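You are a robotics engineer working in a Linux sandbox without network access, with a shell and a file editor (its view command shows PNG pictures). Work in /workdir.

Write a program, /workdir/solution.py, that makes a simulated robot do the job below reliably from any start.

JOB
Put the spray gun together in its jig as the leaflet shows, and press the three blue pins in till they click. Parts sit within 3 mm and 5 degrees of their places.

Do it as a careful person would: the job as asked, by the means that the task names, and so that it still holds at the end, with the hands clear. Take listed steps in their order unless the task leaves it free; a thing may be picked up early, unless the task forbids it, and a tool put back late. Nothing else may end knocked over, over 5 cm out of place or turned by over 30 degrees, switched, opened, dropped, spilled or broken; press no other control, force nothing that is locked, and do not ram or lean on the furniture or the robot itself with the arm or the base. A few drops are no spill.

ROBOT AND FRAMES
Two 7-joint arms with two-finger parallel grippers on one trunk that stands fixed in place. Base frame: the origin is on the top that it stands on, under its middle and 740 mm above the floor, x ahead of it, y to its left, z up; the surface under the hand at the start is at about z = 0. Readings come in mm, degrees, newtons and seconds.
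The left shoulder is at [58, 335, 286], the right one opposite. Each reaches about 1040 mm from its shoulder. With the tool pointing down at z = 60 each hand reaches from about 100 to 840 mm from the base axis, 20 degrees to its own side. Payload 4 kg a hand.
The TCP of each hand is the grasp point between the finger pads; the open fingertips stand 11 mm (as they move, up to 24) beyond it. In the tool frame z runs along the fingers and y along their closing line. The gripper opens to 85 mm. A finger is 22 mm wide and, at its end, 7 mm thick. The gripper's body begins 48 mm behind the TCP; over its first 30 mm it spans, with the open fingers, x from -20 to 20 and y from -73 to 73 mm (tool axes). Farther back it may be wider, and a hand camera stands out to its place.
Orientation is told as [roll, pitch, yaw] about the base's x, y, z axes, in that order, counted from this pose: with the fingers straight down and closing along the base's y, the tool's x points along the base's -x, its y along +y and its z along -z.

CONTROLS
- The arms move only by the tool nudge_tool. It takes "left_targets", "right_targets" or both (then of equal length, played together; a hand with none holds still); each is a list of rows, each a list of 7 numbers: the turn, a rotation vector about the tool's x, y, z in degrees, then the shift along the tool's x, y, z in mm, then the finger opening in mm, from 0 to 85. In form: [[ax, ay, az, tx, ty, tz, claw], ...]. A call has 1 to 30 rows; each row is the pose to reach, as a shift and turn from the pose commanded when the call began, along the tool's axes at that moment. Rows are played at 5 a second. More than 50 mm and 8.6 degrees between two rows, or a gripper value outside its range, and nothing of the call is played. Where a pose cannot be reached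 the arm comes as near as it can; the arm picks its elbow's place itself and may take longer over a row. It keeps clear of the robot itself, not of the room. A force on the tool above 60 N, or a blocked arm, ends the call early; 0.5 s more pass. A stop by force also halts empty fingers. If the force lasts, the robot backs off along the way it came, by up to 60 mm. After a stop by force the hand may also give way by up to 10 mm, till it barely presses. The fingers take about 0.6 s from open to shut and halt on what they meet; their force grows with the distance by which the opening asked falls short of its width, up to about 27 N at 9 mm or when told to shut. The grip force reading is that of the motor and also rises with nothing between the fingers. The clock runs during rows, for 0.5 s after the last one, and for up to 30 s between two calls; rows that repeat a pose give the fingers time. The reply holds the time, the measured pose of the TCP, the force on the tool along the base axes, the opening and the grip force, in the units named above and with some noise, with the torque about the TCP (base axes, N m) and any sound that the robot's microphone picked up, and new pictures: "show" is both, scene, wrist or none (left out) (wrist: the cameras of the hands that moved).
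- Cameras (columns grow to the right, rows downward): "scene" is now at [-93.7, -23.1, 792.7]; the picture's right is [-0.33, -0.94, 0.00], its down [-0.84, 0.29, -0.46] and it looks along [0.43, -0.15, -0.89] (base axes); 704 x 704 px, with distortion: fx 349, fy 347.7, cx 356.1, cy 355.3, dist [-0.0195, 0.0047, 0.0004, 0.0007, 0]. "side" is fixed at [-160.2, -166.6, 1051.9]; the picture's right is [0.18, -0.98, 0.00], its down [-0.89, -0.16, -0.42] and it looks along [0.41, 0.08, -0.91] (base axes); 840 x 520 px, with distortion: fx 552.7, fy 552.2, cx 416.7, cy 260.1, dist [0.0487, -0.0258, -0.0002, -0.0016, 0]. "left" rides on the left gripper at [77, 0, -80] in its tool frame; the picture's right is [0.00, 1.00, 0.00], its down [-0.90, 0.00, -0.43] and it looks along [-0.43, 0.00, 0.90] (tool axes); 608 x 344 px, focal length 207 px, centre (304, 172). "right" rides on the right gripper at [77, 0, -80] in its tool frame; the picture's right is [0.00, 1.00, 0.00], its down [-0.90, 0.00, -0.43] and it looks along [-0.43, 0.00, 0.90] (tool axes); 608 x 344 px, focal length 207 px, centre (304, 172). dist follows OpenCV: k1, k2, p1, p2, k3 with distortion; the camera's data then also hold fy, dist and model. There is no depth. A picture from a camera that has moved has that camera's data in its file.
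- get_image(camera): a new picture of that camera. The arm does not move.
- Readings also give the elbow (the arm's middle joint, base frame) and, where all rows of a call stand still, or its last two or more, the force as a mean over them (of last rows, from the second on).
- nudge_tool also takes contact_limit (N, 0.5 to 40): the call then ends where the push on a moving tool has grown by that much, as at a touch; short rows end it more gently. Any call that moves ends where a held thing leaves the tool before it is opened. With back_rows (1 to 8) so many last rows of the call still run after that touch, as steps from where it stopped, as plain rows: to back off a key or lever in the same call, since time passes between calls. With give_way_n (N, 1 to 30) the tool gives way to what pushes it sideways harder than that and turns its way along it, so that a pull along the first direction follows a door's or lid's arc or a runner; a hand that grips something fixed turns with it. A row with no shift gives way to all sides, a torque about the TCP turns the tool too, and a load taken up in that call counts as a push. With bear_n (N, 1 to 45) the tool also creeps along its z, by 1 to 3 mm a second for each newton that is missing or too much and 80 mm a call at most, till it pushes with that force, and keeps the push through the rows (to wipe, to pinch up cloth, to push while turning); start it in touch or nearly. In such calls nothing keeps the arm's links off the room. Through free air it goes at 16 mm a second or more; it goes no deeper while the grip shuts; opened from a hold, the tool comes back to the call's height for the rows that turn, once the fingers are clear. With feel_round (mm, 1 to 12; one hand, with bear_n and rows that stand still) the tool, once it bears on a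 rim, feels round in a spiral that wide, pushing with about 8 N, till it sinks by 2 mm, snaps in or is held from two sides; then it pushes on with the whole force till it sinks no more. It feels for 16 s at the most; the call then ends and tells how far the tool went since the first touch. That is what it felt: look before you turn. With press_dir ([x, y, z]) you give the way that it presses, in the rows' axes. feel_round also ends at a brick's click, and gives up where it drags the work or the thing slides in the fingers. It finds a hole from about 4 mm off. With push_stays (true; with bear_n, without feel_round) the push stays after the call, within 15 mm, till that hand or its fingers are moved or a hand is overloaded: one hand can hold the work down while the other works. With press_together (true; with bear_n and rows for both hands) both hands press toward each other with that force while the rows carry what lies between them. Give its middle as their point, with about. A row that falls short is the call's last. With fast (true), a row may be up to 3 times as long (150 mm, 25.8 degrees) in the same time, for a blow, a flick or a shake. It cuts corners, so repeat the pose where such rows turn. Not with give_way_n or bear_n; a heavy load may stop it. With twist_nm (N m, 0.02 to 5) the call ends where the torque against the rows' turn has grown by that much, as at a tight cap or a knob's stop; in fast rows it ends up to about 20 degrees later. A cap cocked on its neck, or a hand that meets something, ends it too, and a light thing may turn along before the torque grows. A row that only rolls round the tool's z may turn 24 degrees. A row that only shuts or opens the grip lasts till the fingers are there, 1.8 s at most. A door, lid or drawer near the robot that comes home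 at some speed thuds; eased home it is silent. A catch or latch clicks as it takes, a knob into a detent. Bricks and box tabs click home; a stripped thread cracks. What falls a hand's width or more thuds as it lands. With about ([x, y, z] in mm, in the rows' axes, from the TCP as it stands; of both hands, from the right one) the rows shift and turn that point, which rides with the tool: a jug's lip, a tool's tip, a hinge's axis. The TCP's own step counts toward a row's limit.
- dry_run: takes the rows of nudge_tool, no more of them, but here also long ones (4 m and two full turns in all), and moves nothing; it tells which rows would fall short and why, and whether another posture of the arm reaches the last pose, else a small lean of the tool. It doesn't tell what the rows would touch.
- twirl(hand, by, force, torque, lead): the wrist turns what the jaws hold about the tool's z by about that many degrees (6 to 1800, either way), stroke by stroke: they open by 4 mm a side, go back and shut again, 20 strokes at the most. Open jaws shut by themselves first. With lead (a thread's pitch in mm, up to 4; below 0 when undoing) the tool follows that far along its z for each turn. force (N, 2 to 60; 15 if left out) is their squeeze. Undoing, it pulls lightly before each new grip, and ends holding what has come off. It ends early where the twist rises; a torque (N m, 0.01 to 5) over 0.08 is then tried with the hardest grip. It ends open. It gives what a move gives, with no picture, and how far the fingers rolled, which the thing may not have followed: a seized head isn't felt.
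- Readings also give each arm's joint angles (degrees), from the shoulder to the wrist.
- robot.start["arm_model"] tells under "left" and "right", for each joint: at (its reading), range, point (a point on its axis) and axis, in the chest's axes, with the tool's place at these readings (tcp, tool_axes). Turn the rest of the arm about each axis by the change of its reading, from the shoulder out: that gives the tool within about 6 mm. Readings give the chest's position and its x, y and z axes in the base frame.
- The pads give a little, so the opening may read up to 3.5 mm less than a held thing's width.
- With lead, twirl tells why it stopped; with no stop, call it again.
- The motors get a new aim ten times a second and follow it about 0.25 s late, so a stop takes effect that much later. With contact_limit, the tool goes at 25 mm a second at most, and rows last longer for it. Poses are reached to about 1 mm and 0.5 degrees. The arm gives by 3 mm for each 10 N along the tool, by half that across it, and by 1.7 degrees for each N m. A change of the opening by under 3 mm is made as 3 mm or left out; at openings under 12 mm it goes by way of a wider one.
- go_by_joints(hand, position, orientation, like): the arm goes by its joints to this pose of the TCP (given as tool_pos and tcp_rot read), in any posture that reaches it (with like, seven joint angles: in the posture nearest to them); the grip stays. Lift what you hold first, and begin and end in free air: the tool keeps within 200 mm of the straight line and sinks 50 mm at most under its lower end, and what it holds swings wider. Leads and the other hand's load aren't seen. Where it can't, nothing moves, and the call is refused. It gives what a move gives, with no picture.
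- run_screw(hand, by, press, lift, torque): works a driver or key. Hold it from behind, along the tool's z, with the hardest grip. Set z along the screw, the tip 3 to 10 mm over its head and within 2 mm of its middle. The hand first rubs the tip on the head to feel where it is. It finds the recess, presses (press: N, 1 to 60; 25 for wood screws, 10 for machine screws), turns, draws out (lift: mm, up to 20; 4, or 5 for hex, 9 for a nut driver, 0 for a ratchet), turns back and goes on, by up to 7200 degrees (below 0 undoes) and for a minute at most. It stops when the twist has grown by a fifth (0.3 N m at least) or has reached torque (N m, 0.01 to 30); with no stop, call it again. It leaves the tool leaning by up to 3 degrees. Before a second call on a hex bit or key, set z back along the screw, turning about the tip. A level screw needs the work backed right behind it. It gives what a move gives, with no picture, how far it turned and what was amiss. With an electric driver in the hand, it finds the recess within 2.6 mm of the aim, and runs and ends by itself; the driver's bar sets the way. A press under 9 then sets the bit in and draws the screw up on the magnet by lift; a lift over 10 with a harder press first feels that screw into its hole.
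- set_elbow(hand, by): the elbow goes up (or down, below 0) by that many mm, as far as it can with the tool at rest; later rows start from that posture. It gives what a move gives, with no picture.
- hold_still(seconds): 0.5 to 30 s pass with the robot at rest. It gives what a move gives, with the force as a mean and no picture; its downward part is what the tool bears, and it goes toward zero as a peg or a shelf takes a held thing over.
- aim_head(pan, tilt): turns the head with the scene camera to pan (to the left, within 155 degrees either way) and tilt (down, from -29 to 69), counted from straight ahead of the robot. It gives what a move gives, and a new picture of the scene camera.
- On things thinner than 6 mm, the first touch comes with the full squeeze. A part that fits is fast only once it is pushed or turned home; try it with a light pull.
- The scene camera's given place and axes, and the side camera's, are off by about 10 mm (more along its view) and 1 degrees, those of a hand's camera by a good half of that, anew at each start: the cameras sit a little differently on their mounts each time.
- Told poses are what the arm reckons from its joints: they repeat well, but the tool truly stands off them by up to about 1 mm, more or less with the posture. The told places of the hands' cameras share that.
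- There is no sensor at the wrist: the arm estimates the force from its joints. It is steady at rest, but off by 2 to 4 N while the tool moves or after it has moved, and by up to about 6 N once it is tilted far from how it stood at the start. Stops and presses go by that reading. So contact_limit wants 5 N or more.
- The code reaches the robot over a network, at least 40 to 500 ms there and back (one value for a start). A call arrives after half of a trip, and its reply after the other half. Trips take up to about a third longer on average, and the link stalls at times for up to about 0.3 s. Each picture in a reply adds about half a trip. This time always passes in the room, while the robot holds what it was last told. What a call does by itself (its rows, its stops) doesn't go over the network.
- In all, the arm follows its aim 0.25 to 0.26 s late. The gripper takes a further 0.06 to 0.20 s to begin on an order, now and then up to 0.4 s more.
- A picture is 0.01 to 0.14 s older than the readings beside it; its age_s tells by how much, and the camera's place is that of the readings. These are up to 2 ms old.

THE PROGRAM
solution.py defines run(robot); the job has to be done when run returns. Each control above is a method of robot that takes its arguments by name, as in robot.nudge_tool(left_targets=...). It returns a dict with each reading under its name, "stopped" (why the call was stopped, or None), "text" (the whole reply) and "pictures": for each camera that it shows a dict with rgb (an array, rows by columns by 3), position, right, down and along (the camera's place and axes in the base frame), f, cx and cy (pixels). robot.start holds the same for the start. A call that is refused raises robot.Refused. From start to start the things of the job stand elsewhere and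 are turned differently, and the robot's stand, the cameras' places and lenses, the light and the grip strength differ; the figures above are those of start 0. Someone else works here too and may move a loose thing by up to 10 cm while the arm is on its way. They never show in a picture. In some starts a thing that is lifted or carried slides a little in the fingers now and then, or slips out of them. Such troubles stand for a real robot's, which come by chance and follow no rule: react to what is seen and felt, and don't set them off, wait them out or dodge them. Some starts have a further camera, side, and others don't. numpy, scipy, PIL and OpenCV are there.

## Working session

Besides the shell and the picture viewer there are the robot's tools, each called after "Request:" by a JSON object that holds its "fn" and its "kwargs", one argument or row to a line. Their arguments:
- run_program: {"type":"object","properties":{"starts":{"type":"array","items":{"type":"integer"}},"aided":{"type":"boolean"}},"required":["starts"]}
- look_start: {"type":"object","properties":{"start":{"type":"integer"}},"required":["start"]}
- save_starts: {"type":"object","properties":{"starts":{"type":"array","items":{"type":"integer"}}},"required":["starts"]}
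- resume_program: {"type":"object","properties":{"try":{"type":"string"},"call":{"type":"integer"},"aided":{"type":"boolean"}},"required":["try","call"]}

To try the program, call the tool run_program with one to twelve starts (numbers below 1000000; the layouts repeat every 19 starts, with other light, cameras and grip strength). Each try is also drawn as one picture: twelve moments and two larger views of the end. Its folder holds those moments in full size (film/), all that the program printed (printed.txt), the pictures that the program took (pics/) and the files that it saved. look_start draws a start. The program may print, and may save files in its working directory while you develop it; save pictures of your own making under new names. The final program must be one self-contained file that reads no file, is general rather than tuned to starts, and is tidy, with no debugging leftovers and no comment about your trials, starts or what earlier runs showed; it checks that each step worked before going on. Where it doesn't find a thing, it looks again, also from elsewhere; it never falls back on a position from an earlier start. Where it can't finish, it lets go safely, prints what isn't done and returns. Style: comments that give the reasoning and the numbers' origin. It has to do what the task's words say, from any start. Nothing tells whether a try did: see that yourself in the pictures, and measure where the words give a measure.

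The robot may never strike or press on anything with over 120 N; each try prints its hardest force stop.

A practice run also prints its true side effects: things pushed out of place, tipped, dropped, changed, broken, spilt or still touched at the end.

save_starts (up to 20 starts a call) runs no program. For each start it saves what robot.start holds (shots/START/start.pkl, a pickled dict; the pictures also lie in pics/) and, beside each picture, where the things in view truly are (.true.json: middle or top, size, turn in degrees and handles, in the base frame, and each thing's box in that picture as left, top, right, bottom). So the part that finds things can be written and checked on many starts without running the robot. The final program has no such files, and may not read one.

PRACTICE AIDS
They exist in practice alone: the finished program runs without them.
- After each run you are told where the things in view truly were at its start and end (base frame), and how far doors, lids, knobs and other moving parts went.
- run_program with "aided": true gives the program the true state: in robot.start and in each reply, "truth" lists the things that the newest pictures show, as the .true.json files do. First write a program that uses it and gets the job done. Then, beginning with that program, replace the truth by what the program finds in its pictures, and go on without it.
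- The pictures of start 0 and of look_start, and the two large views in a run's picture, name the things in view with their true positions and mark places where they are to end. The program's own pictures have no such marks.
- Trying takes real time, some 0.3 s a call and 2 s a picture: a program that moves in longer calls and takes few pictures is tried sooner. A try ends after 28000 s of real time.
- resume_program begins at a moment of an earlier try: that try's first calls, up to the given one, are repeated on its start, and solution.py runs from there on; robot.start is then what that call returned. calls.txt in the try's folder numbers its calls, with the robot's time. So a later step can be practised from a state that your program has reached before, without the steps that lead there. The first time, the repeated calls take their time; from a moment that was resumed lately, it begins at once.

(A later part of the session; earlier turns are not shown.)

```bash
cd /workdir && cat src/i_find.py; cat dev/show.py; cat tmp/m.py
```

```text
# ----------------------------------------------------------------------------
# Finding a part.
# ----------------------------------------------------------------------------

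SURE = 0.45  # a true fit has over half of its outline on edges, a false one under a quarter
# How far a fit may stray (x, y, z and the turns about them) for a part that lies flat, for a
# long one that may be propped on something, and for a small one that has fallen.
LEVEL, ASKEW, FALLEN = (4, 4, 0.2, 0.05, 0.05, 6), (4, 4, 5, 4, 4, 6), (4, 4, 3, 12, 12, 8)


def fit_part(part, views, place, sigma):
    """The part's fitted pose, and the share of its outline that lies on edges."""
    targets = []
    for view in views:
        pipes = view.mask(PIPES, place(np.zeros(len(sigma))), 1) if part is VALVE_PART else 0
        targets += [(view, shape, place, view.hidden | pipes) for shape in part.edges]
    x, counts, shares = fit(targets, sigma, (10,) * (part is VALVE_PART) + (7, 5, 3, 2, 2))
    return place(x), np.dot(counts, shares) / max(sum(counts), 20)


def fit_near(part, views, pose, sigma):
    """The same, for a part that may stray from this pose about its middle."""
    middle = carry(pose, part.shape.middle)
    return fit_part(part, views, lambda x: about(middle, x[:3], x[3:]) @ pose, sigma)


def fit_stub(view, pose):
    """Fit a pin that stands in a hole by the middle of the blue within 15 pixels of it.

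    Returns the pose, and how well the two patches then cover each other.
    """
    shown, level = 1 - view.hidden, carry(pose, STUB.middle)[2]
    for _ in range(4):
        own = view.mask(STUB, pose) * shown
        blob = view.colours[STUB.colour] * view.mask(STUB, pose, 15) * shown
        if min(own.sum(), blob.sum()) < 20:
            return pose, 0.0
        here, there = (view.on_plane(np.argwhere(mask)[:, ::-1], level).mean(0)
                       for mask in (own, blob))
        pose = shifted(pose, there - here)
    own = view.mask(STUB, pose) * shown
    return pose, (own * blob).sum() / np.maximum(own, blob).sum()


def fit_coil(view, pose):
    """Fit a lying spring by the ripple of light that its 6 turns make, 3.75 mm apart.

    Returns the pose, and how much of the light's change along it is that ripple (0 to 1).
    """
    windows, finds = np.lib.stride_tricks.sliding_window_view, []
    patch = box(np.arange(-18, 18, 0.375), np.arange(-10, 10, 0.5), (0,)).reshape(96, 40, 3)
    for yaw in range(-90, 90, 3):
        turned = pose @ flat(0, 0, yaw)
        axis = turned[:3, 0]
        facing = 4.7 * unit(np.cross(np.cross(axis, view.eye - pose[:3, 3]), axis))  # its lit side
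        pixels = view.project(carry(turned, patch) + facing)
        light = sample(view.rgb, pixels, cv2.INTER_CUBIC).mean(2)
        ripple = (light - cv2.blur(light, (1, 10))) * np.exp(2j * np.pi * patch[..., 0] / 3.75)
        ripple = windows(abs(windows(ripple, 60, 0).mean(2)), 18, 1).mean(2)  # over 22.5 x 9 mm
        i, j = np.unravel_index(ripple.argmax(), ripple.shape)
        best = np.s_[i:i + 60, j:j + 18]
        finds.append((ripple[i, j], turned @ frame(patch[best].mean((0, 1))),
                      np.sqrt(2) * ripple[i, j] / (light[best].std(0).mean() + 3)))
    return max(finds, key=lambda find: find[0])[1:]


def fit_ring(view, pose):
    """Find a spring on end by its top turn, which is lighter than its bore and what is round it.

    Returns the pose, and the share of the turn of which that is true, to the fourth power:
    the round end of a lever can come to three quarters.
    """
    shifts, grey = box(range(-88, 89), range(-88, 89), (0,)), view.rgb.mean(2)
    rings = pose[:3, 3] + [lift(circle(0, 0, radius), 12.5) for radius in (4.5, 2.6, 6.4)]
    light = np.vstack([sample(grey, view.project(some[:, None, None] + rings), cv2.INTER_CUBIC)
                       for some in np.array_split(shifts, 30)])  # in portions, to spare memory
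    lead = light[:, 0] - np.maximum(light[:, 1] + 10, light[:, 2])
    best = np.minimum(lead, 60).mean(1).argmax()
    return shifted(pose, shifts[best]), (lead[best] > 25).mean() ** 4


def fit_pin(part, views, pose):
    """Fit a lying pin.  It is level, or tipped by 11 degrees onto its point, or propped.

    One picture hardly tells which; one from behind and one from the side do.  The arm errs
    differently in each, so the last one alone then gives the place.
    """
    edge = np.array([9, 0, -5.75])  # of the head; it tips about this

    def tipped(tilt):
        return lambda x: (frame(carry(pose, edge) + x[:3], (yaw_of(pose) + x[3]) * UP)
                          @ frame(turn=(0, tilt + x[4], 0)) @ frame(-edge))

    if len(views) == 1:
        return fit_part(part, views, tipped(5.5), (4, 4, 0.2, 6, 3))
    seen, share = fit_part(part, views, tipped(5.5), (4, 4, 0.7, 6, 8))
    tilt = -np.degrees(np.arcsin(seen[2, 0]))
    if not -7 < tilt < 18:
        return seen, share
    return fit_part(part, views[-1:], tipped(11 * (tilt > 5.5)), (4, 4, 0.2, 6, 0.5))


def brass_poses(view, jig):
    """Poses of the valve that put its block and its two nozzles on three blobs of brass.

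    These also find it where it lies askew across the jig, whose white passes for steel.
    """
    marks = np.array([(0, 0, 5)] + [carry(flat(*end), (9.7, 0, 0)) for end in TUBES])
    catch = view.mask(CATCH, jig @ CATCH_PART.places[0], 1)  # it is as yellow, and may touch one
    brass = np.uint8(view.colours["yellow"] > catch)
    _, _, stats, centres = cv2.connectedComponentsWithStats(brass)
    for pixels in itertools.permutations(centres[1:][stats[1:, 4] > 40], 3):
        spots = view.on_plane(pixels, RIM)
        if (np.abs(cdist(spots, spots) - cdist(marks, marks)).max() < 30
                and np.cross(*(spots[1:] - spots[0]))[2] > 0):
            start = flat(*spots[0, :2], bearing_of(spots[0] - spots[1]), RIM)

            def misses(x):
                seen = view.project(carry(start @ frame(x[:3], x[3:]), marks))
                return np.r_[(seen - pixels).ravel(), x / (30, 30, 10, 6, 6, 20)]

            best = optimize.least_squares(misses, np.zeros(6))
            if best.cost < 12:  # five standard deviations
                yield start @ frame(best.x[:3], best.x[3:])


def label_poses(view, jig):
    """Poses of the cover that put its label on a strip with dark all round it.

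    These find it where it lies across the shell, which is as dark.  It then slopes away from
    the jig, by up to 20 degrees.  The strip's length, with its rim, tells how far away it is.
    """
    rims, _ = cv2.findContours(np.uint8(view.colours["dark"]), cv2.RETR_LIST, cv2.CHAIN_APPROX_NONE)
    for rim in rims:
        centre, sides, angle = cv2.minAreaRect(np.float32(view.on_plane(rim[:, 0], TOP)[:, :2]))
        if 58 < max(sides) < 88 and 13 < min(sides) < 24:
            centre = view.eye + ((*centre, TOP) - view.eye) * (LABEL.size + 1) / max(sides)
            for turn, tilt in itertools.product((0, 180), (0, 8, 16)):
                heading = angle + 90 * np.argmax(sides) + turn
                pose = frame(centre, heading * UP) @ frame(-LABEL.middle)
                hinge = unit(np.cross(UP, carry(pose, COVER.middle) - jig[:3, 3]))
                yield about(centre, 0, tilt * hinge) @ pose


class Finder:
    """Searches the pictures for parts, and takes more pictures where it has to."""

    def __init__(self, station):
        self.station = station
        self.proof = None  # the picture in which a part was last spotted

    def ground(self, spot):
        """The height of what a small thing at this spot would lie on."""
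        def within(corners, pose):
            local = carry(inverse(pose), spot)[:2]
            return cv2.pointPolygonTest(np.float32(corners[:, :2]), local.tolist(), False) >= 0

        station = self.station
        if station.case is SHELL and any(PLAN.mask(part.shape, station.jig @ place)[cells(spot)]
                                         for part, place in station.fitted.items()):
            return LEVER
        if within(OUTLINE, station.jig) and not within(WINDOW, station.jig):
            return TOP if station.case is GUN else BED if within(POCKET, station.jig) else FLOOR
        for shape, pose in [(PLATE, station.jig), *station.slabs.items()]:
            if within(cv2.convexHull(np.float32(shape.corners[:, :2]))[:, 0], pose):
                return shape.top(np.eye(4))
        return 0

    def locate(self, part, views, pose):
        """The pose of a part that rests at about this one, and how well it fits the pictures."""
        view = views[-1]
        if part is SPRING_PART:  # only the first picture is from straight above, as its fits want
            if part.stands(pose):
                return fit_ring(views[0], pose)
            seen, share = fit_coil(view, pose)
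            return (seen, share) if len(views) == 1 else (pose, share * (apart(seen, pose)[0] < 6))
        if part.shape is PIN and not part.stands(pose):
            return fit_pin(part, views, pose)
        level, sigma = fit_near(part, [view], pose, LEVEL), ASKEW
        if part.shape is PIN and level[1] < 0.68:  # the head of a lying pin alone makes up 0.6
            return pose, 0.0
        if part is CATCH_PART and any(map(self.ground, carry(pose, CATCH.corners[::3]))):
            sigma = FALLEN
        elif part.shape.size < 100:
            return level  # there is nothing to prop it up, or its tilt wouldn't show
        # One picture leaves the height open, so a second is searched along its line of sight.
        ray = unit(carry(pose, part.shape.middle) - views[0].eye)
        askew, share = max((fit_near(part, views, shifted(pose, far * ray), sigma)
                            for far in (0, -12, 12)[:2 * len(views) - 1]), key=lambda find: find[1])
        # A wide thing that isn't on the bench itself is likely to be propped on something.
        propped = part.shape.size > 150 and pose[2, 3] > part.rests[0][2, 3] + 2
        if share < level[1] + (-0.05 if propped else 0.12):
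            return level
        return fit_near(part, [view], askew, LEVEL)  # the arm errs differently in each picture

    def sightings(self, part, views):
        """Rough poses of the part on the bench, the likeliest first.

        The spring is a mere speck from afar, so the block that it is kept on stands for it.
        """
        shape, rest = (BLOCK, np.eye(4)) if part is SPRING_PART else (part.shape, part.rests[0])
        finds = [find for view in views for find in search(view, shape, rest)]
        for score, pose in sorted(finds, key=lambda find: -find[0])[:4]:
            if score > 0.33 and self.station.jig_distance(carry(pose, shape.middle)) > 0:
                if shape is BLOCK:
                    self.station.note_slab(BLOCK, pose)
                    pose = pose @ lying(20) @ part.rests[0]
                yield pose

    def forget(self, part, pose):
        """The old pictures no longer count where the part would be at this pose."""
        for view in self.station.overviews:
            margin = 2 + int(12 * view.f[0] / np.linalg.norm(view.eye - pose[:3, 3]))  # 12 mm
            view.hidden |= view.mask(part.shape, pose, margin)

    def bears(self, part, level, spot):
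        """Whether the part can lie on this level there: a long one may lie across the jig."""
        if part.shape.size < 100:
            return level == self.ground(spot)
        return level == 0 or (level in (FLOOR, RIM, TOP)
                              and self.station.jig_distance(spot) < part.shape.size / 3)

    def sunk(self, part, pose):
        """Whether the part would reach well into the jig's plate."""
        corners = carry(pose, part.shape.corners)
        return any(self.station.jig_distance(corner) < -10 for corner in corners[corners[:, 2] < 3])

    def is_shell(self, view, pose):
        """Whether it is the shell that a fit of the cover has found: it has the same outline.

        It lies 14 mm under the cover's place, and a tenth of it is the red and yellow of its parts.
        """
        inner = np.maximum(view.colours["red"], view.colours["yellow"])[view.mask(COVER, pose) > 0]
        return apart(pose, self.station.jig)[0] < RIM - 5 or inner.sum() > 0.04 * inner.size

    def candidates(self, part, view, near, close):
        """(merit, pose) of each good fit of the part, on any of its sides and on any level.

        The usual side, the bench and the place where it is expected are the more likely.
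        """
        levels = (0, SEAT, FLOOR, BED, RIM, LEVER, TOP)
        for rest, level in itertools.product(part.rests, levels):
            def wanted(spot):
                return close(spot) and self.bears(part, level, spot)

            if part is SPRING_PART and part.stands(rest):
                rough = [fit_ring(view, flat(*near[:2], 0, level) @ rest)[::-1]]
            else:  # a pin on its head is a mere dot from above: it counts only on the open bench
                backdrop = "bench" if part.stands(rest) else None
                rough = search(view, part.shape, lying(level) @ rest, backdrop, wanted)[:3]
            for score, pose in rough:
                middle = carry(pose, part.shape.middle)
                # The leaflet shows the parts too, but with no bench round them.
                around = view.colours["bench"][view.mask(part.shape, pose, 12) > 0]
                if score > 0.3 and wanted(middle) and (level or around.sum() > 100):
                    pose, share = self.locate(part, [view], pose)
                    doubt = (np.linalg.norm(middle - near) + level * (part.shape.size > 100)) / 200
                    # On the bench a toppled catch comes to 1.7, the valve's brass to 1.25.
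                    odd = rest is not part.rests[0]
                    least = 1.4 * (odd and part is CATCH_PART and level == 0)
                    if share > SURE and score + share > least:
                        yield score + share - doubt - 0.15 * odd, pose

    def spot(self, part, view, near):
        """The part's pose in a close picture, or None if it isn't anywhere near that point."""
        station = self.station
        pins = [(station.jig @ place)[:3, 3] for done, place in station.fitted.items()
                if done.shape is PIN]

        def close(spot):
            """A part may have been moved by 100 mm; a pin that is already in isn't meant."""
            return (np.linalg.norm((spot - near)[:2]) < 140 + part.shape.size / 2
                    and all(np.linalg.norm((spot - pin)[:2]) > 14 for pin in pins))

        if part is SPRING_PART:
            for score, pose in search(view, BLOCK, np.eye(4), None, close)[:1]:
                if score > 0.5:
                    station.note_slab(BLOCK, pose)
        finds = list(self.candidates(part, view, near, close))
        on_post = station.jig @ part.places[0]
        if part in (CATCH_PART, TRIGGER_PART) and close(on_post[:3, 3]):
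            for turn in (0, -20, 20):  # a post through a lever spoils the image of its colour
                pose, share = fit_near(part, [view], on_post @ flat(0, 0, turn), LEVEL)
                if share > 0.7:
                    finds.append((2 * share, pose))
        marked = brass_poses(view, station.jig) if part is VALVE_PART and not finds else ()
        if part is COVER_PART and station.jig_distance(near) < 100:
            marked = label_poses(view, station.jig)
        for pose in marked:
            pose, share = fit_near(part, [view], pose, ASKEW)
            if share > SURE and not self.sunk(part, pose):
                finds.append((2 * share, pose))
        if part is COVER_PART:
            finds = [find for find in finds if not self.is_shell(view, find[1])]
        if not finds:
            return None
        pose, self.proof = max(finds, key=lambda find: find[0])[1], view
        station.take_in(view, radius=1.2 * view.eye[2], without=view.mask(part.shape, pose, 3))
        return pose

    def guesses(self, part, last):
        """Poses near which the part may be, in the order in which they are worth a look."""
        station = self.station
        if last is not None:
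            yield last
        yield from self.sightings(part, station.overviews)
        for arm in station.arms:
            if arm not in station.parked:
                station.park(arm)
        for aim in HEAD_AIMS[:3]:
            yield from self.sightings(part, [station.overview(aim)])
        yield part.lying_at(station.jig[:3, 3])
        # At last the hands look over the bench, from the jig outward; the kit is laid out near it.
        # A picture spans a good 200 mm each way.
        spots = box(np.arange(50, 900, 190), np.arange(-700, 701, 200), (0,))
        for spot in sorted(spots, key=station.jig_distance):
            on_bench = distance_to(station.bench.bare)[cells(spot)] < 120
            if on_bench and station.jig_distance(spot) < 420:
                yield part.lying_at(spot)
# show.py RUN  vN[:scale] ... : pictures with the last fit of each shape drawn in; "c" suffix crops
exec(open('dev/env.py').read())
run=rundir(sys.argv[1]); fits=load(run+"/fits.pkl"); ims=[]
for a in sys.argv[2:]:
    c=a.endswith('c'); a=a.rstrip('c'); n,s=(a.split(':')+['1.5'])[:2]; n=int(n); v=getview(run,n); items={}
    for F in fits:
        for k,name,pose in F:
            if k==n and name in globals() and not(c and name in('SHELL','PLATE','GUN')): items[name]=(globals()[name],pose)
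    if items: im=draw(v,list(items.values()),float(s),pad=25,whole=not c)
    else: im=gam(cv2.resize(np.uint8(np.clip(v.rgb[...,::-1],0,255)),None,fx=float(s),fy=float(s),interpolation=cv2.INTER_CUBIC),.6)
    if not c:
        cs,_=cv2.findContours(cv2.resize(v.hidden,im.shape[1::-1],interpolation=cv2.INTER_NEAREST),cv2.RETR_LIST,cv2.CHAIN_APPROX_SIMPLE); cv2.drawContours(im,cs,-1,(0,140,255),1)
    if v.d['tool'] is not None: im=np.ascontiguousarray(im[::-1,::-1])
    cv2.putText(im,str(n),(4,16),0,.6,(0,0,255),2); ims.append(im)
mont(ims,max(1,min(len(ims),1900//max(i.shape[1] for i in ims))),'tmp/a.png')
import sys,cv2,glob,numpy as np
run=sys.argv[1]; ims=[]
for n in sys.argv[2:]:
    f=glob.glob(f'runs/{run}/pics/{int(n):03d}_*.png')[0]; im=cv2.imread(f)
    im=np.uint8(255*(im/255.)**.75); im=cv2.resize(im,(608,344)); cv2.putText(im,n,(4,16),0,.6,(0,0,255),2); ims.append(im)
while len(ims)%3: ims.append(0*ims[0])
cv2.imwrite('tmp/a.png',np.vstack([np.hstack(ims[i:i+3]) for i in range(0,len(ims),3)]))
```

```bash
cd /workdir && sed -n 636,746p runs/044_start140/log.txt | cut -c1-170 | grep -v ' [lr] go ' | head -70; grep -n "push pin" runs/044_start140/log.txt | head -3; python3 dev/show.py 44_140 188 235 268 282 284 287
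```

```text
    options (479.4,-13.0,6.6|[   5.8    3.3 -120. ]) 120 lF5:22.8 lF10:23.6 rF5:23.8 lF7:23.9 rub 12.3
    fit v386 PIN [ 0.2 -0.7  0.   0.8  0.3] 0.28/36
    fit v386 PIN [-1.  -0.5  0.  -0.   0.   0. ] 0.50/18
    options (401.6,507.5,5.8|[ 0.  0. 72.]) 120 rD0:inf rD1:inf lD0:inf lD1:inf rub 275.0
    options (352.7,-197.6,5.8|[0. 0. 0.]) 120 lD1:6.0 lF2:14.7 lF3:14.7 lF12:15.7 rub 21.1
    options (416.6,-100.0,5.8|[0. 0. 0.]) 120 lD1:4.7 lD0:5.7 lF2:14.2 lF3:14.2 rub 80.0
    fit v403 PIN [ 0.1  0.7  0.  -0.4  0.1] 0.49/37
    fit v403 PIN [ 0.1  1.8  0.  -0.  -0.  -0. ] 0.34/29
    fit v405 PIN [-0.3 -0.5  0.  -0.4  0.3] 0.28/36
    fit v405 PIN [-0.   1.   0.   0.  -0.   0.8] 0.56/18
    options (478.5,-13.0,6.6|[   5.8    3.4 -120.3]) 0 lF67:37.2 rF79:38.3 rF82:38.9 rF78:39.3 rub 1.8
    fit v410 PIN [  3.4  -0.3   0.  -18.4   0.2] 0.46/35
    options (483.9,-15.0,6.6|[   6.9    2.6 -138.6]) 0 rF82:33.4 rF81:34.4 rF13:35.6 rF78:36.9 rub 0.1
    fit v412 PIN [ 0.5 -0.6 -0.  -6.4  0. ] 0.47/34
  #413 1294s r nu (470.0,-23.7,25.0|20,-0,-5) gap 21.4 F[2, -2, 3]  
  #414 1295s r nu (470.2,-23.7,25.2|20,-0,-6) gap 11.6 F[3, -1, 2]  
      TRUTH push pin [470, -24, 14, 98, 2]
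  #415 1298s r nu (470.0,-23.5,72.8|20,-0,-6) gap 11.2 F[1, -1, -1] off[ 2.8  1.2 -9.4]  
      TRUTH push pin [470, -24, 62, 99, 0]
      TRUTH push pin [379, -11, 62, -160, 17]
      TRUTH push pin [243, 19, 62, 6, 4]
      TRUTH push pin [220, 24, 63, 34, 6]
  #419 1316s r nu (219.9,22.1,26.0|-45,0,-0) gap 11.2 F[0, 0, 1] off[ 2.9  1.7 -9.1]  
      TRUTH push pin [219, 23, 15, 34, 6]
    lower pin 3 short -0.3
  #420 1318s r nu (220.0,22.1,26.2|-45,0,-0) gap 16.8 F[0, 0, 1] off[-26.    0.9  -7.8]  
      TRUTH push pin [239, 2, 14, 53, 174]
  #421 1320s r nu (219.6,22.1,70.6|-45,-0,-0) gap 85.1 F[1, -1, 0]  
      TRUTH push pin [240, 1, 14, 53, 180]
    options (231.6,13.3,5.8|[  0.   0. 150.]) 120 rD0:2.7 rD1:4.0 lD1:8.7 lD0:9.0 rub 0.0
    fit v423 PIN [-0.   0.5  0.   2.4  0.3] 0.53/36
    fit v423 PIN [ 0.1 -0.1  0.   0.   0.   0.8] 1.00/24
    options (240.3,1.5,0.0|[-13.5 -89.3 -13.5]) 0 rF84:35.5 rF84:36.0 rF84:37.5 lF84:37.6 rub 0.0
    fit v425 PIN [-0.8  0.5  0.  -0.   0.  -0.3] 0.83/24
  #426 1337s r nu (254.1,-14.0,28.4|-48,-0,60) gap 18.8 F[2, -2, 1]  
  #427 1338s r nu (254.1,-14.0,28.6|-48,-0,60) gap 5.0 F[2, -2, 2]  
  #428 1341s r nu (254.0,-14.2,77.0|-48,-0,60) gap 5.0 F[2, -2, -1] off[-0.3 -0.  -0.9]  
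      TRUTH push pin [240, 1, 62, 52, 180]
      TRUTH push pin [231, 7, 53, 57, 151]
      TRUTH push pin [228, 9, 51, 58, 135]
      TRUTH push pin [223, 16, 51, 60, 105]
      TRUTH push pin [221, 20, 54, 60, 90]
  #433 1356s r nu (207.1,27.8,27.4|-30,-0,-30) gap 5.0 F[0, 1, 2] off[-0.7  0.3  0.2]  
      TRUTH push pin [221, 20, 6, 60, 90]
    lower pin 3 short -0.4
  #434 1357s r nu (207.1,27.8,27.4|-30,-0,-30) gap 10.9 F[0, 1, 2] off[-0.8  0.3  0.2]  
  #435 1360s r nu (198.6,32.1,70.5|-30,-0,-30) gap 85.1 F[1, 0, 0]  
    options (231.6,13.3,5.8|[  0.   0. 150.]) 120 rD0:2.7 rD1:4.0 lD1:8.7 lD0:9.0 rub 0.0
    fit v439 PIN [ 0.3 -0.3  0.   1.3 -2. ] 1.00/38
    fit v439 PIN [ 0.4  0.   0.  -0.  -0.   0.1] 0.84/19
    options (231.9,13.8,6.3|[ -4.6   1.2 149.8]) 0 rD0:2.2 rD1:3.6 lD0:7.5 lD1:8.2 rub 0.0
    fit v441 PIN+PIN [-0.7  0.8  1.1  0.1 -7. ] 0.89/27 0.85/34
    fit v443 PIN [-0.5  0.7 -0.   0.  -0. ] 0.85/34
  #444 1381s r nu (240.8,9.3,22.3|-30,-0,60) gap 25.7 F[2, 0, 1]  
  #445 1382s r nu (240.8,9.3,22.3|-30,-0,60) gap 11.6 F[2, 0, 1]  
  #446 1384s r nu (240.8,8.9,70.1|-30,-0,60) gap 11.6 F[3, -1, -1] off[-0.1 -0.3 -1.1]  
      TRUTH push pin [255, -114, 57, -42, 55]
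      TRUTH push pin [300, -278, 61, -153, 1]
    fit v449 PIN [-0.3  0.1 -0.6 -0.2  1.   0. ] 0.86/28
    fit v449 PLATE [-1.6  1.9 -1.2 -0.3] 0.71/159
    fit v449 PLATE+GUN [-0.  -1.3  0.1  0.   0.2 -0.2  0.8 -0.1] 0.68/158 0.65/312
  #450 1399s r nu (308.7,-288.6,60.7|130,-0,-31) gap 11.6 F[-2, -1, 4] off[1.3 0.7 0.1]  
      TRUTH push pin [298, -277, 37, -153, 1]
    lower pin 3 short 0.6
  #451 1401s r nu (308.7,-288.7,60.7|130,0,-31) gap 17.5 F[0, 2, 1] off[1.2 0.6 0.2]  
  #452 1404s r nu (314.8,-295.8,102.4|130,-0,-31) gap 85.1 F[-1, 0, 0]  
    fit v453 PLATE [-2.2  1.3 -1.1 -0.9] 0.69/151
    fit v453 PLATE+GUN [ 0.  -0.2  0.1  0.1  0.2 -0.3  0.8  0.3] 0.67/150 0.80/338
    blob v453 (298.0,-275.8,50.0|[ 69.4  69.2 -69.4]) moved [-0.9 -0.8] 0.89
    sits pin 3 True
295:      TRUTH push pin [232, 24, 6, -118, 90]
297:      TRUTH push pin [232, 24, 54, -108, 90]
299:      TRUTH push pin [326, -49, 49, 155, 45]
```

View /workdir/tmp/a.png

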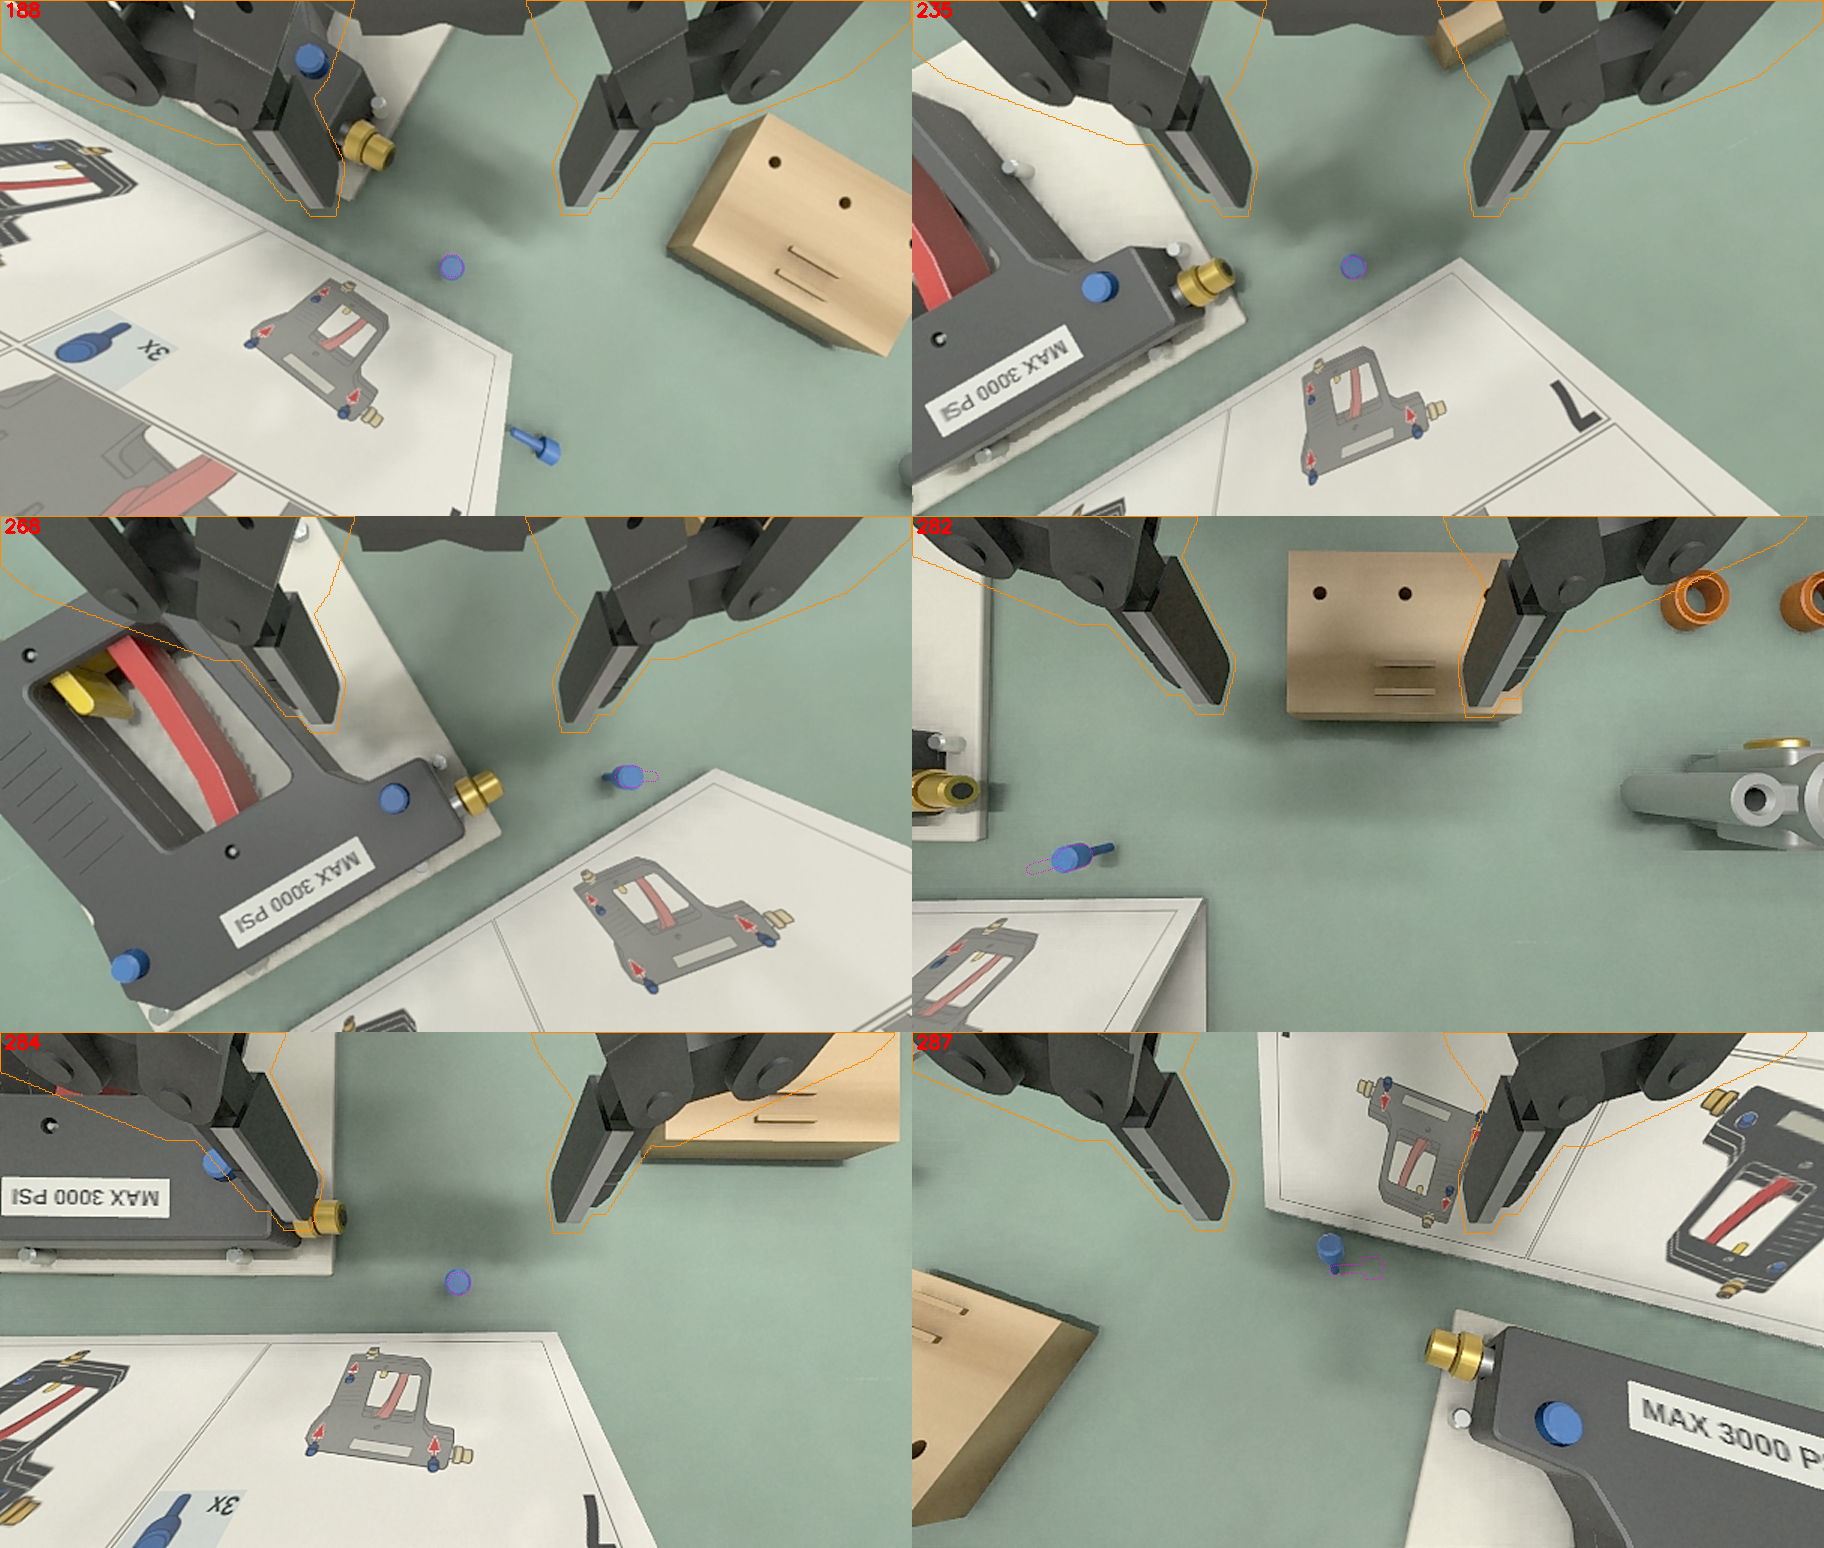

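```bash
cd /workdir && cat src/g_grips.py; grep -n "PIN\|STUB" src/c_parts.py src/h_station.py src/e_room.py src/f_arm.py src/b_vision.py
```

```text
# ----------------------------------------------------------------------------
# How each part is held, and where it goes.
# ----------------------------------------------------------------------------


@dataclasses.dataclass(eq=False)
class Grip:
    pose: np.ndarray  # the tool's, in the part's frame
    width: float  # of the part between the pads
    opening: float  # with which the fingers come down
    cost: float
    rest: int = 0  # in which of its rests the part is put down from this grip

    def points(self):
        """The hand's skin as it comes down, and the fingertips once they have all but closed."""
        return np.vstack([hand_points(round(self.opening)), tip_points(round(self.width) + 4)])

    def tool(self, pose):
        """Where the tool goes for a part at this pose: with both fingertips equally high."""
        tool = pose @ self.pose
        turn = -np.degrees(np.arcsin(tool[2, 1])) * unit(np.cross(tool[:3, 1], UP))
        return about(carry(tool, tip_beyond(self.width) * UP), 0, turn) @ tool

    def suits(self, pose):
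        """Whether the hand then comes from above, closes about level and stays off the bench."""
        across, closing, along, height = (pose @ self.pose)[2]
        return (abs(closing) < 0.35 and along < -0.3
                and height + tip_beyond(self.width) * along - 11 * abs(across) > -1.5)


@dataclasses.dataclass(eq=False)
class Part:
    name: str
    shape: Shape
    edges: list  # the shapes that are fitted to pictures
    rests: list  # the poses in which it lies on the level z = 0, the usual one first
    grips: list  # these leave the fingers room in the shell
    ferry: list  # with these grips the part can only be moved to another spot on the bench
    places: list  # in the jig's frame; more than one where the part is round
    engage: float  # how far above its place it first meets something
    play: float  # how far it may be off to the side and still go down
    snag: float = 2.8  # how far short of its place it may stop; on a rib it would be 4.5 mm short
    drop: float = 0.0  # how far above its place it is let go
    passing: list = ()  # grips of the toppled part, from which the other hand takes it over

    @property
    def small(self):
        """Whether it is the spring or a pin: these are round about their x axis, and roll."""
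        return len(self.places) > 1

    def stands(self, pose):
        """Whether it is a small part on its end."""
        return self.small and abs(pose[2, 0]) > 0.7

    def lying_at(self, spot, rest=0):
        """Its pose on the bench with its middle over the spot."""
        pose = self.rests[rest]
        return shifted(pose, (spot - carry(pose, self.shape.middle)) * [1, 1, 0])


def pinches(x, y, headings, low, width, leans=(0,), cost=0.0, room=7):
    """Grips with the fingertips' middle at (x, y) and their lowest corner at z = low.

    The camera is toward the heading; the fingers come down with room mm to spare each side.
    A leaning pad's corner is lower than its middle, which is 11 mm from it.
    """
    back = frame((0, 0, -tip_beyond(width)))
    return [Grip(tool_pose((x, y, low + 11 * abs(np.sin(np.radians(lean)))), heading, lean) @ back,
                 width, width + 2 * room, cost + abs(lean) / 8)
            for heading in headings for lean in leans]


def nips(x, headings, low, width, leans, cost=0.0, room=7, y=0):
    """Leaning grips of a round thing that lies along x, with the pads' lower corners alone.

    What these corners cover at the height of its axis has its middle at (x, y).
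    """
    grips = []
    for heading, lean in itertools.product(headings, leans):
        angle = np.radians(abs(lean))
        ahead = (11 * np.cos(angle) + low / np.tan(2 * angle)) * np.sign(lean)
        tips = carry(flat(x, y, heading), (ahead, 0, 0))
        grips += pinches(*tips[:2], [heading], low, width, [lean], cost, room)
    return grips


def all_round(shape, low, slack=0.0):
    """Upright grips of a small part that lies along x, from all sides, for a tight spot.

    Square on, they are surest.  The part is wider than its shape by slack.
    """
    grips = []
    for heading, aside in itertools.product(range(0, 360, 15), (0, 4, -4)):
        along, across, _ = carry(flat(0, 0, -heading), shape.corners).T
        x, y, _ = carry(flat(0, 0, heading), (along.mean() + aside, midway(across), 0))
        cost = 4 * abs(np.sin(np.radians([heading, 2 * heading]))).sum() + abs(aside) / 4
        grips += pinches(x, y, [heading], low, np.ptp(across) + slack, (0,), cost + 1, 3.5)
    return grips


def lying(height):
    return flat(0, 0, 0, height)


def on_end(height):
    """With x upward."""
    return frame((0, 0, height), (0, -90, 0))


def toppled(shape, heading=None):
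    """On the side that faces this heading, with its top toward -x; or else upside down."""
    pose = (frame(turn=(180, 0, 0)) if heading is None
            else frame(turn=(0, -90, 0)) @ flat(0, 0, 180 - heading))
    return shifted(pose, -carry(pose, shape.corners)[:, 2].min() * UP)


def regrasped(grips, pose, rest=0):
    """Grips that were laid out round the part at this pose, in the part's own frame."""
    return [dataclasses.replace(grip, pose=inverse(pose) @ grip.pose, rest=rest) for grip in grips]


def tumbling(rest):
    """Grips across the ends of the catch on this side, for a quarter turn about the pads.

    Taken by its top it can be stood up; taken by its bottom, brought down from its back.
    The ends are round, with their axes 4 mm up, and the catch is 19 mm thick.  Where there
    is no room for that, it is first taken out by its faces.
    """
    across = carry(CATCH_RESTS[rest], CATCH.corners)[:, 1]
    pose, width = shifted(CATCH_RESTS[rest], (0, -midway(across), -4.2)), np.ptp(across)
    by_top = nips(-14.5, [0], -3, width, [60]) + nips(-16.5, [180], -3, width, [-30])
    others = nips(-4.5, [180], -3, width, [60])
    for y, low in itertools.product((0, 9, -9), (-2, 3)):
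        others += pinches(-9.5, y, [90, 270], low, 19, LEANS[:3], 16 + abs(y) / 3 + low / 2, room=5)
    return regrasped(by_top, pose) + regrasped(others, pose, rest)


def offering(rest):
    """Grips at either end of the toppled trigger, with the camera turned away from its middle."""
    pose, grips = TRIGGER_RESTS[rest], []
    width = 12 if abs(pose[2, 2]) > 0.5 else 19
    for end in (flat(0.3, -100, 277.4, 9.5), flat(-2.2, -21, 84, 9.5)):  # along the blade there
        grips += pinches(*(pose @ end)[:2, 3], [yaw_of(pose @ end)], 3, width, (0, 20, -20))
    return regrasped(grips, pose, rest)


LEANS = (0, 15, -15, 30, -30)
# A part that has fallen may lie on any side of its hull.
CATCH_RESTS = [lying(0)] + [toppled(CATCH, heading) for heading in (15.7, 155.5, 259.5, None)]
TRIGGER_RESTS = [lying(0)] + [toppled(TRIGGER, heading) for heading in (0.1, 182.3, None)]

# The catch is held high on its thumb lever, so that the fingertips stay above the shell's rim.
CATCH_PART = Part(
    "safety catch", CATCH, [CATCH], CATCH_RESTS,
    grips=pinches(-3.55, 20.2, [-80], 10.5, 9, (0, 10, -10), room=5),
    ferry=(pinches(-3.7, 21, [-80, 100], 5, 9, LEANS, room=5)
           + pinches(-2.1, 11.7, [10, 190], 4, 38, LEANS, 2, room=5)
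           + tumbling(1) + tumbling(2) + tumbling(3)),
    places=[flat(*CATCH_POST, 0, FLOOR)], engage=TOP - FLOOR, play=0.7)

# The trigger is held by its blade, where the fingers come down in the shell's window.
SECTIONS = [(0, 4, 90, 17), (-2.7, -25, 84, 12), (-3.5, -52, 92.3, 12), (-2.6, -70, 92.3, 12),
            (0.9, -105, 97.4, 12)]  # x, y, heading and width along it; its middle is at y = -52
TRIGGER_PART = Part(
    "trigger", TRIGGER, [TRIGGER], TRIGGER_RESTS,
    grips=(pinches(-3.2, -30, [84], 4, 12, LEANS[:3], room=6)
           + pinches(-3.5, -50, [92.3], 4, 12, LEANS[:3], 2, room=6)),
    ferry=[grip for x, y, heading, width in SECTIONS for grip in
           pinches(x, y, [heading, heading + 180], 4, width, LEANS, abs(y + 52) / 20, room=5)],
    places=[flat(*TRIGGER_POST, 0, FLOOR)], engage=TOP - FLOOR, play=0.7, snag=3.5,
    passing=offering(1) + offering(2) + offering(3))

# The fingertips reach just under the spring's axis, and so stay above the pocket's sides.
# Between the rib and the trigger's arm it has 2.5 mm to spare.
SPRING_PART = Part(
    "spring", SPRING, [SPRING], [lying(5.5), on_end(12.5)],
    grips=pinches(0, 0, [0, 180], -2.3, 11, room=4),
    ferry=(all_round(SPRING, -2.6, 1.7) + nips(0, [0, 180], -2.8, 11, LEANS[1:], room=4)
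           + [grip for y in (0, 2.5, -2.5)
              for grip in nips(0, [90, 270], -2, 25, (40, -40), 4, 3.5, y)]
           + nips(7.5, [0], -3.5, 11, [-30], 8)),  # this one lays it down if it stands on end
    places=[flat(-19.8, 55, yaw, RIM) for yaw in (0, 180)], engage=15, play=0.65, drop=0.8)

# The valve is held by its inlet pipe, near its centre of mass and between two ribs.  By its
# other pipe it would roll in the fingers.
VALVE_PART = Part(
    "valve", VALVE, [BRASS], [lying(9.5)],
    grips=pinches(5.1, -44.5, [99.8], -3, 12, room=4),
    ferry=(pinches(5.1, -44.5, [99.8, -80.2], -7, 12, LEANS)
           + pinches(9.5, -70, [99.8, -80.2], -7, 12, LEANS, 5)),
    places=[flat(39, 67.3, 0, RIM)], engage=12, play=0.7, drop=0.5)

# The cover is held across the handle, with one finger in the window.  Where it misses a post or
# a boss, it stops about 4 mm short or more.
COVER_PART = Part(
    "cover", COVER, [COVER, LABEL], [lying(0)],
    grips=pinches(53.6, 7.5, [101.8], 2.5, 44.2, (0, 12, -12), room=6),
    ferry=(pinches(53.6, 7.5, [101.8, -78.2], 2, 44.2, LEANS)
           + pinches(-5, 59.3, [0, 180], 2, 62, LEANS, 1)),
    places=[flat(0, 0, 0, RIM)], engage=TOP - RIM, play=0.7, snag=2.0)

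# A pin is taken by its head from behind, so that a quarter turn about the pads stands it up
# with its shaft free.  It is 26.8 mm long, and is let go with its tip 10 mm under the cover's top.
PIN_PARTS = [Part(
    f"pin {number}", PIN, [PIN], [lying(5.75), on_end(0)],
    grips=[dataclasses.replace(grip, cost=cost)
           for grip, cost in zip(nips(2, [0], -4.5, 11.5, (60, 52)), (0, 2))],
    ferry=(pinches(4.5, 0, [0, 180], -4, 11.5) + nips(4.5, [0, 180], -4.5, 11.5, LEANS[1:])
           + all_round(PIN, -4)
           + nips(24, [0], -4.5, 4.8, [-30], 15)),  # this one lays it down if it stands on its head
    places=[flat(*hole, yaw, TOP + 26.8 - 10) @ frame(turn=(0, 90, 0))
            for yaw in range(0, 360, 20)],
    engage=10, play=1.3) for number, hole in enumerate(PIN_HOLES, 1)]

PARTS = [CATCH_PART, TRIGGER_PART, SPRING_PART, VALVE_PART, COVER_PART] + PIN_PARTS
src/c_parts.py:78:PIN_HOLES = [(-72.9, 58.1), (63.2, 63.3), (79.1, -67.0)]
src/c_parts.py:86:BOSSES = [bar(hole, hole, 5, 0, RIM) for hole in PIN_HOLES]
src/c_parts.py:109:PIN = Shape([rod(0, 0, 0, [(0, 4.35), (1.4, 5.75), (9, 5.75)]),
src/c_parts.py:111:STUB = Shape([PIN.pieces[0], rod(0, 0, 0, [(5, 2.4), (18, 2.4)])], "blue")  # what shows over a hole
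```

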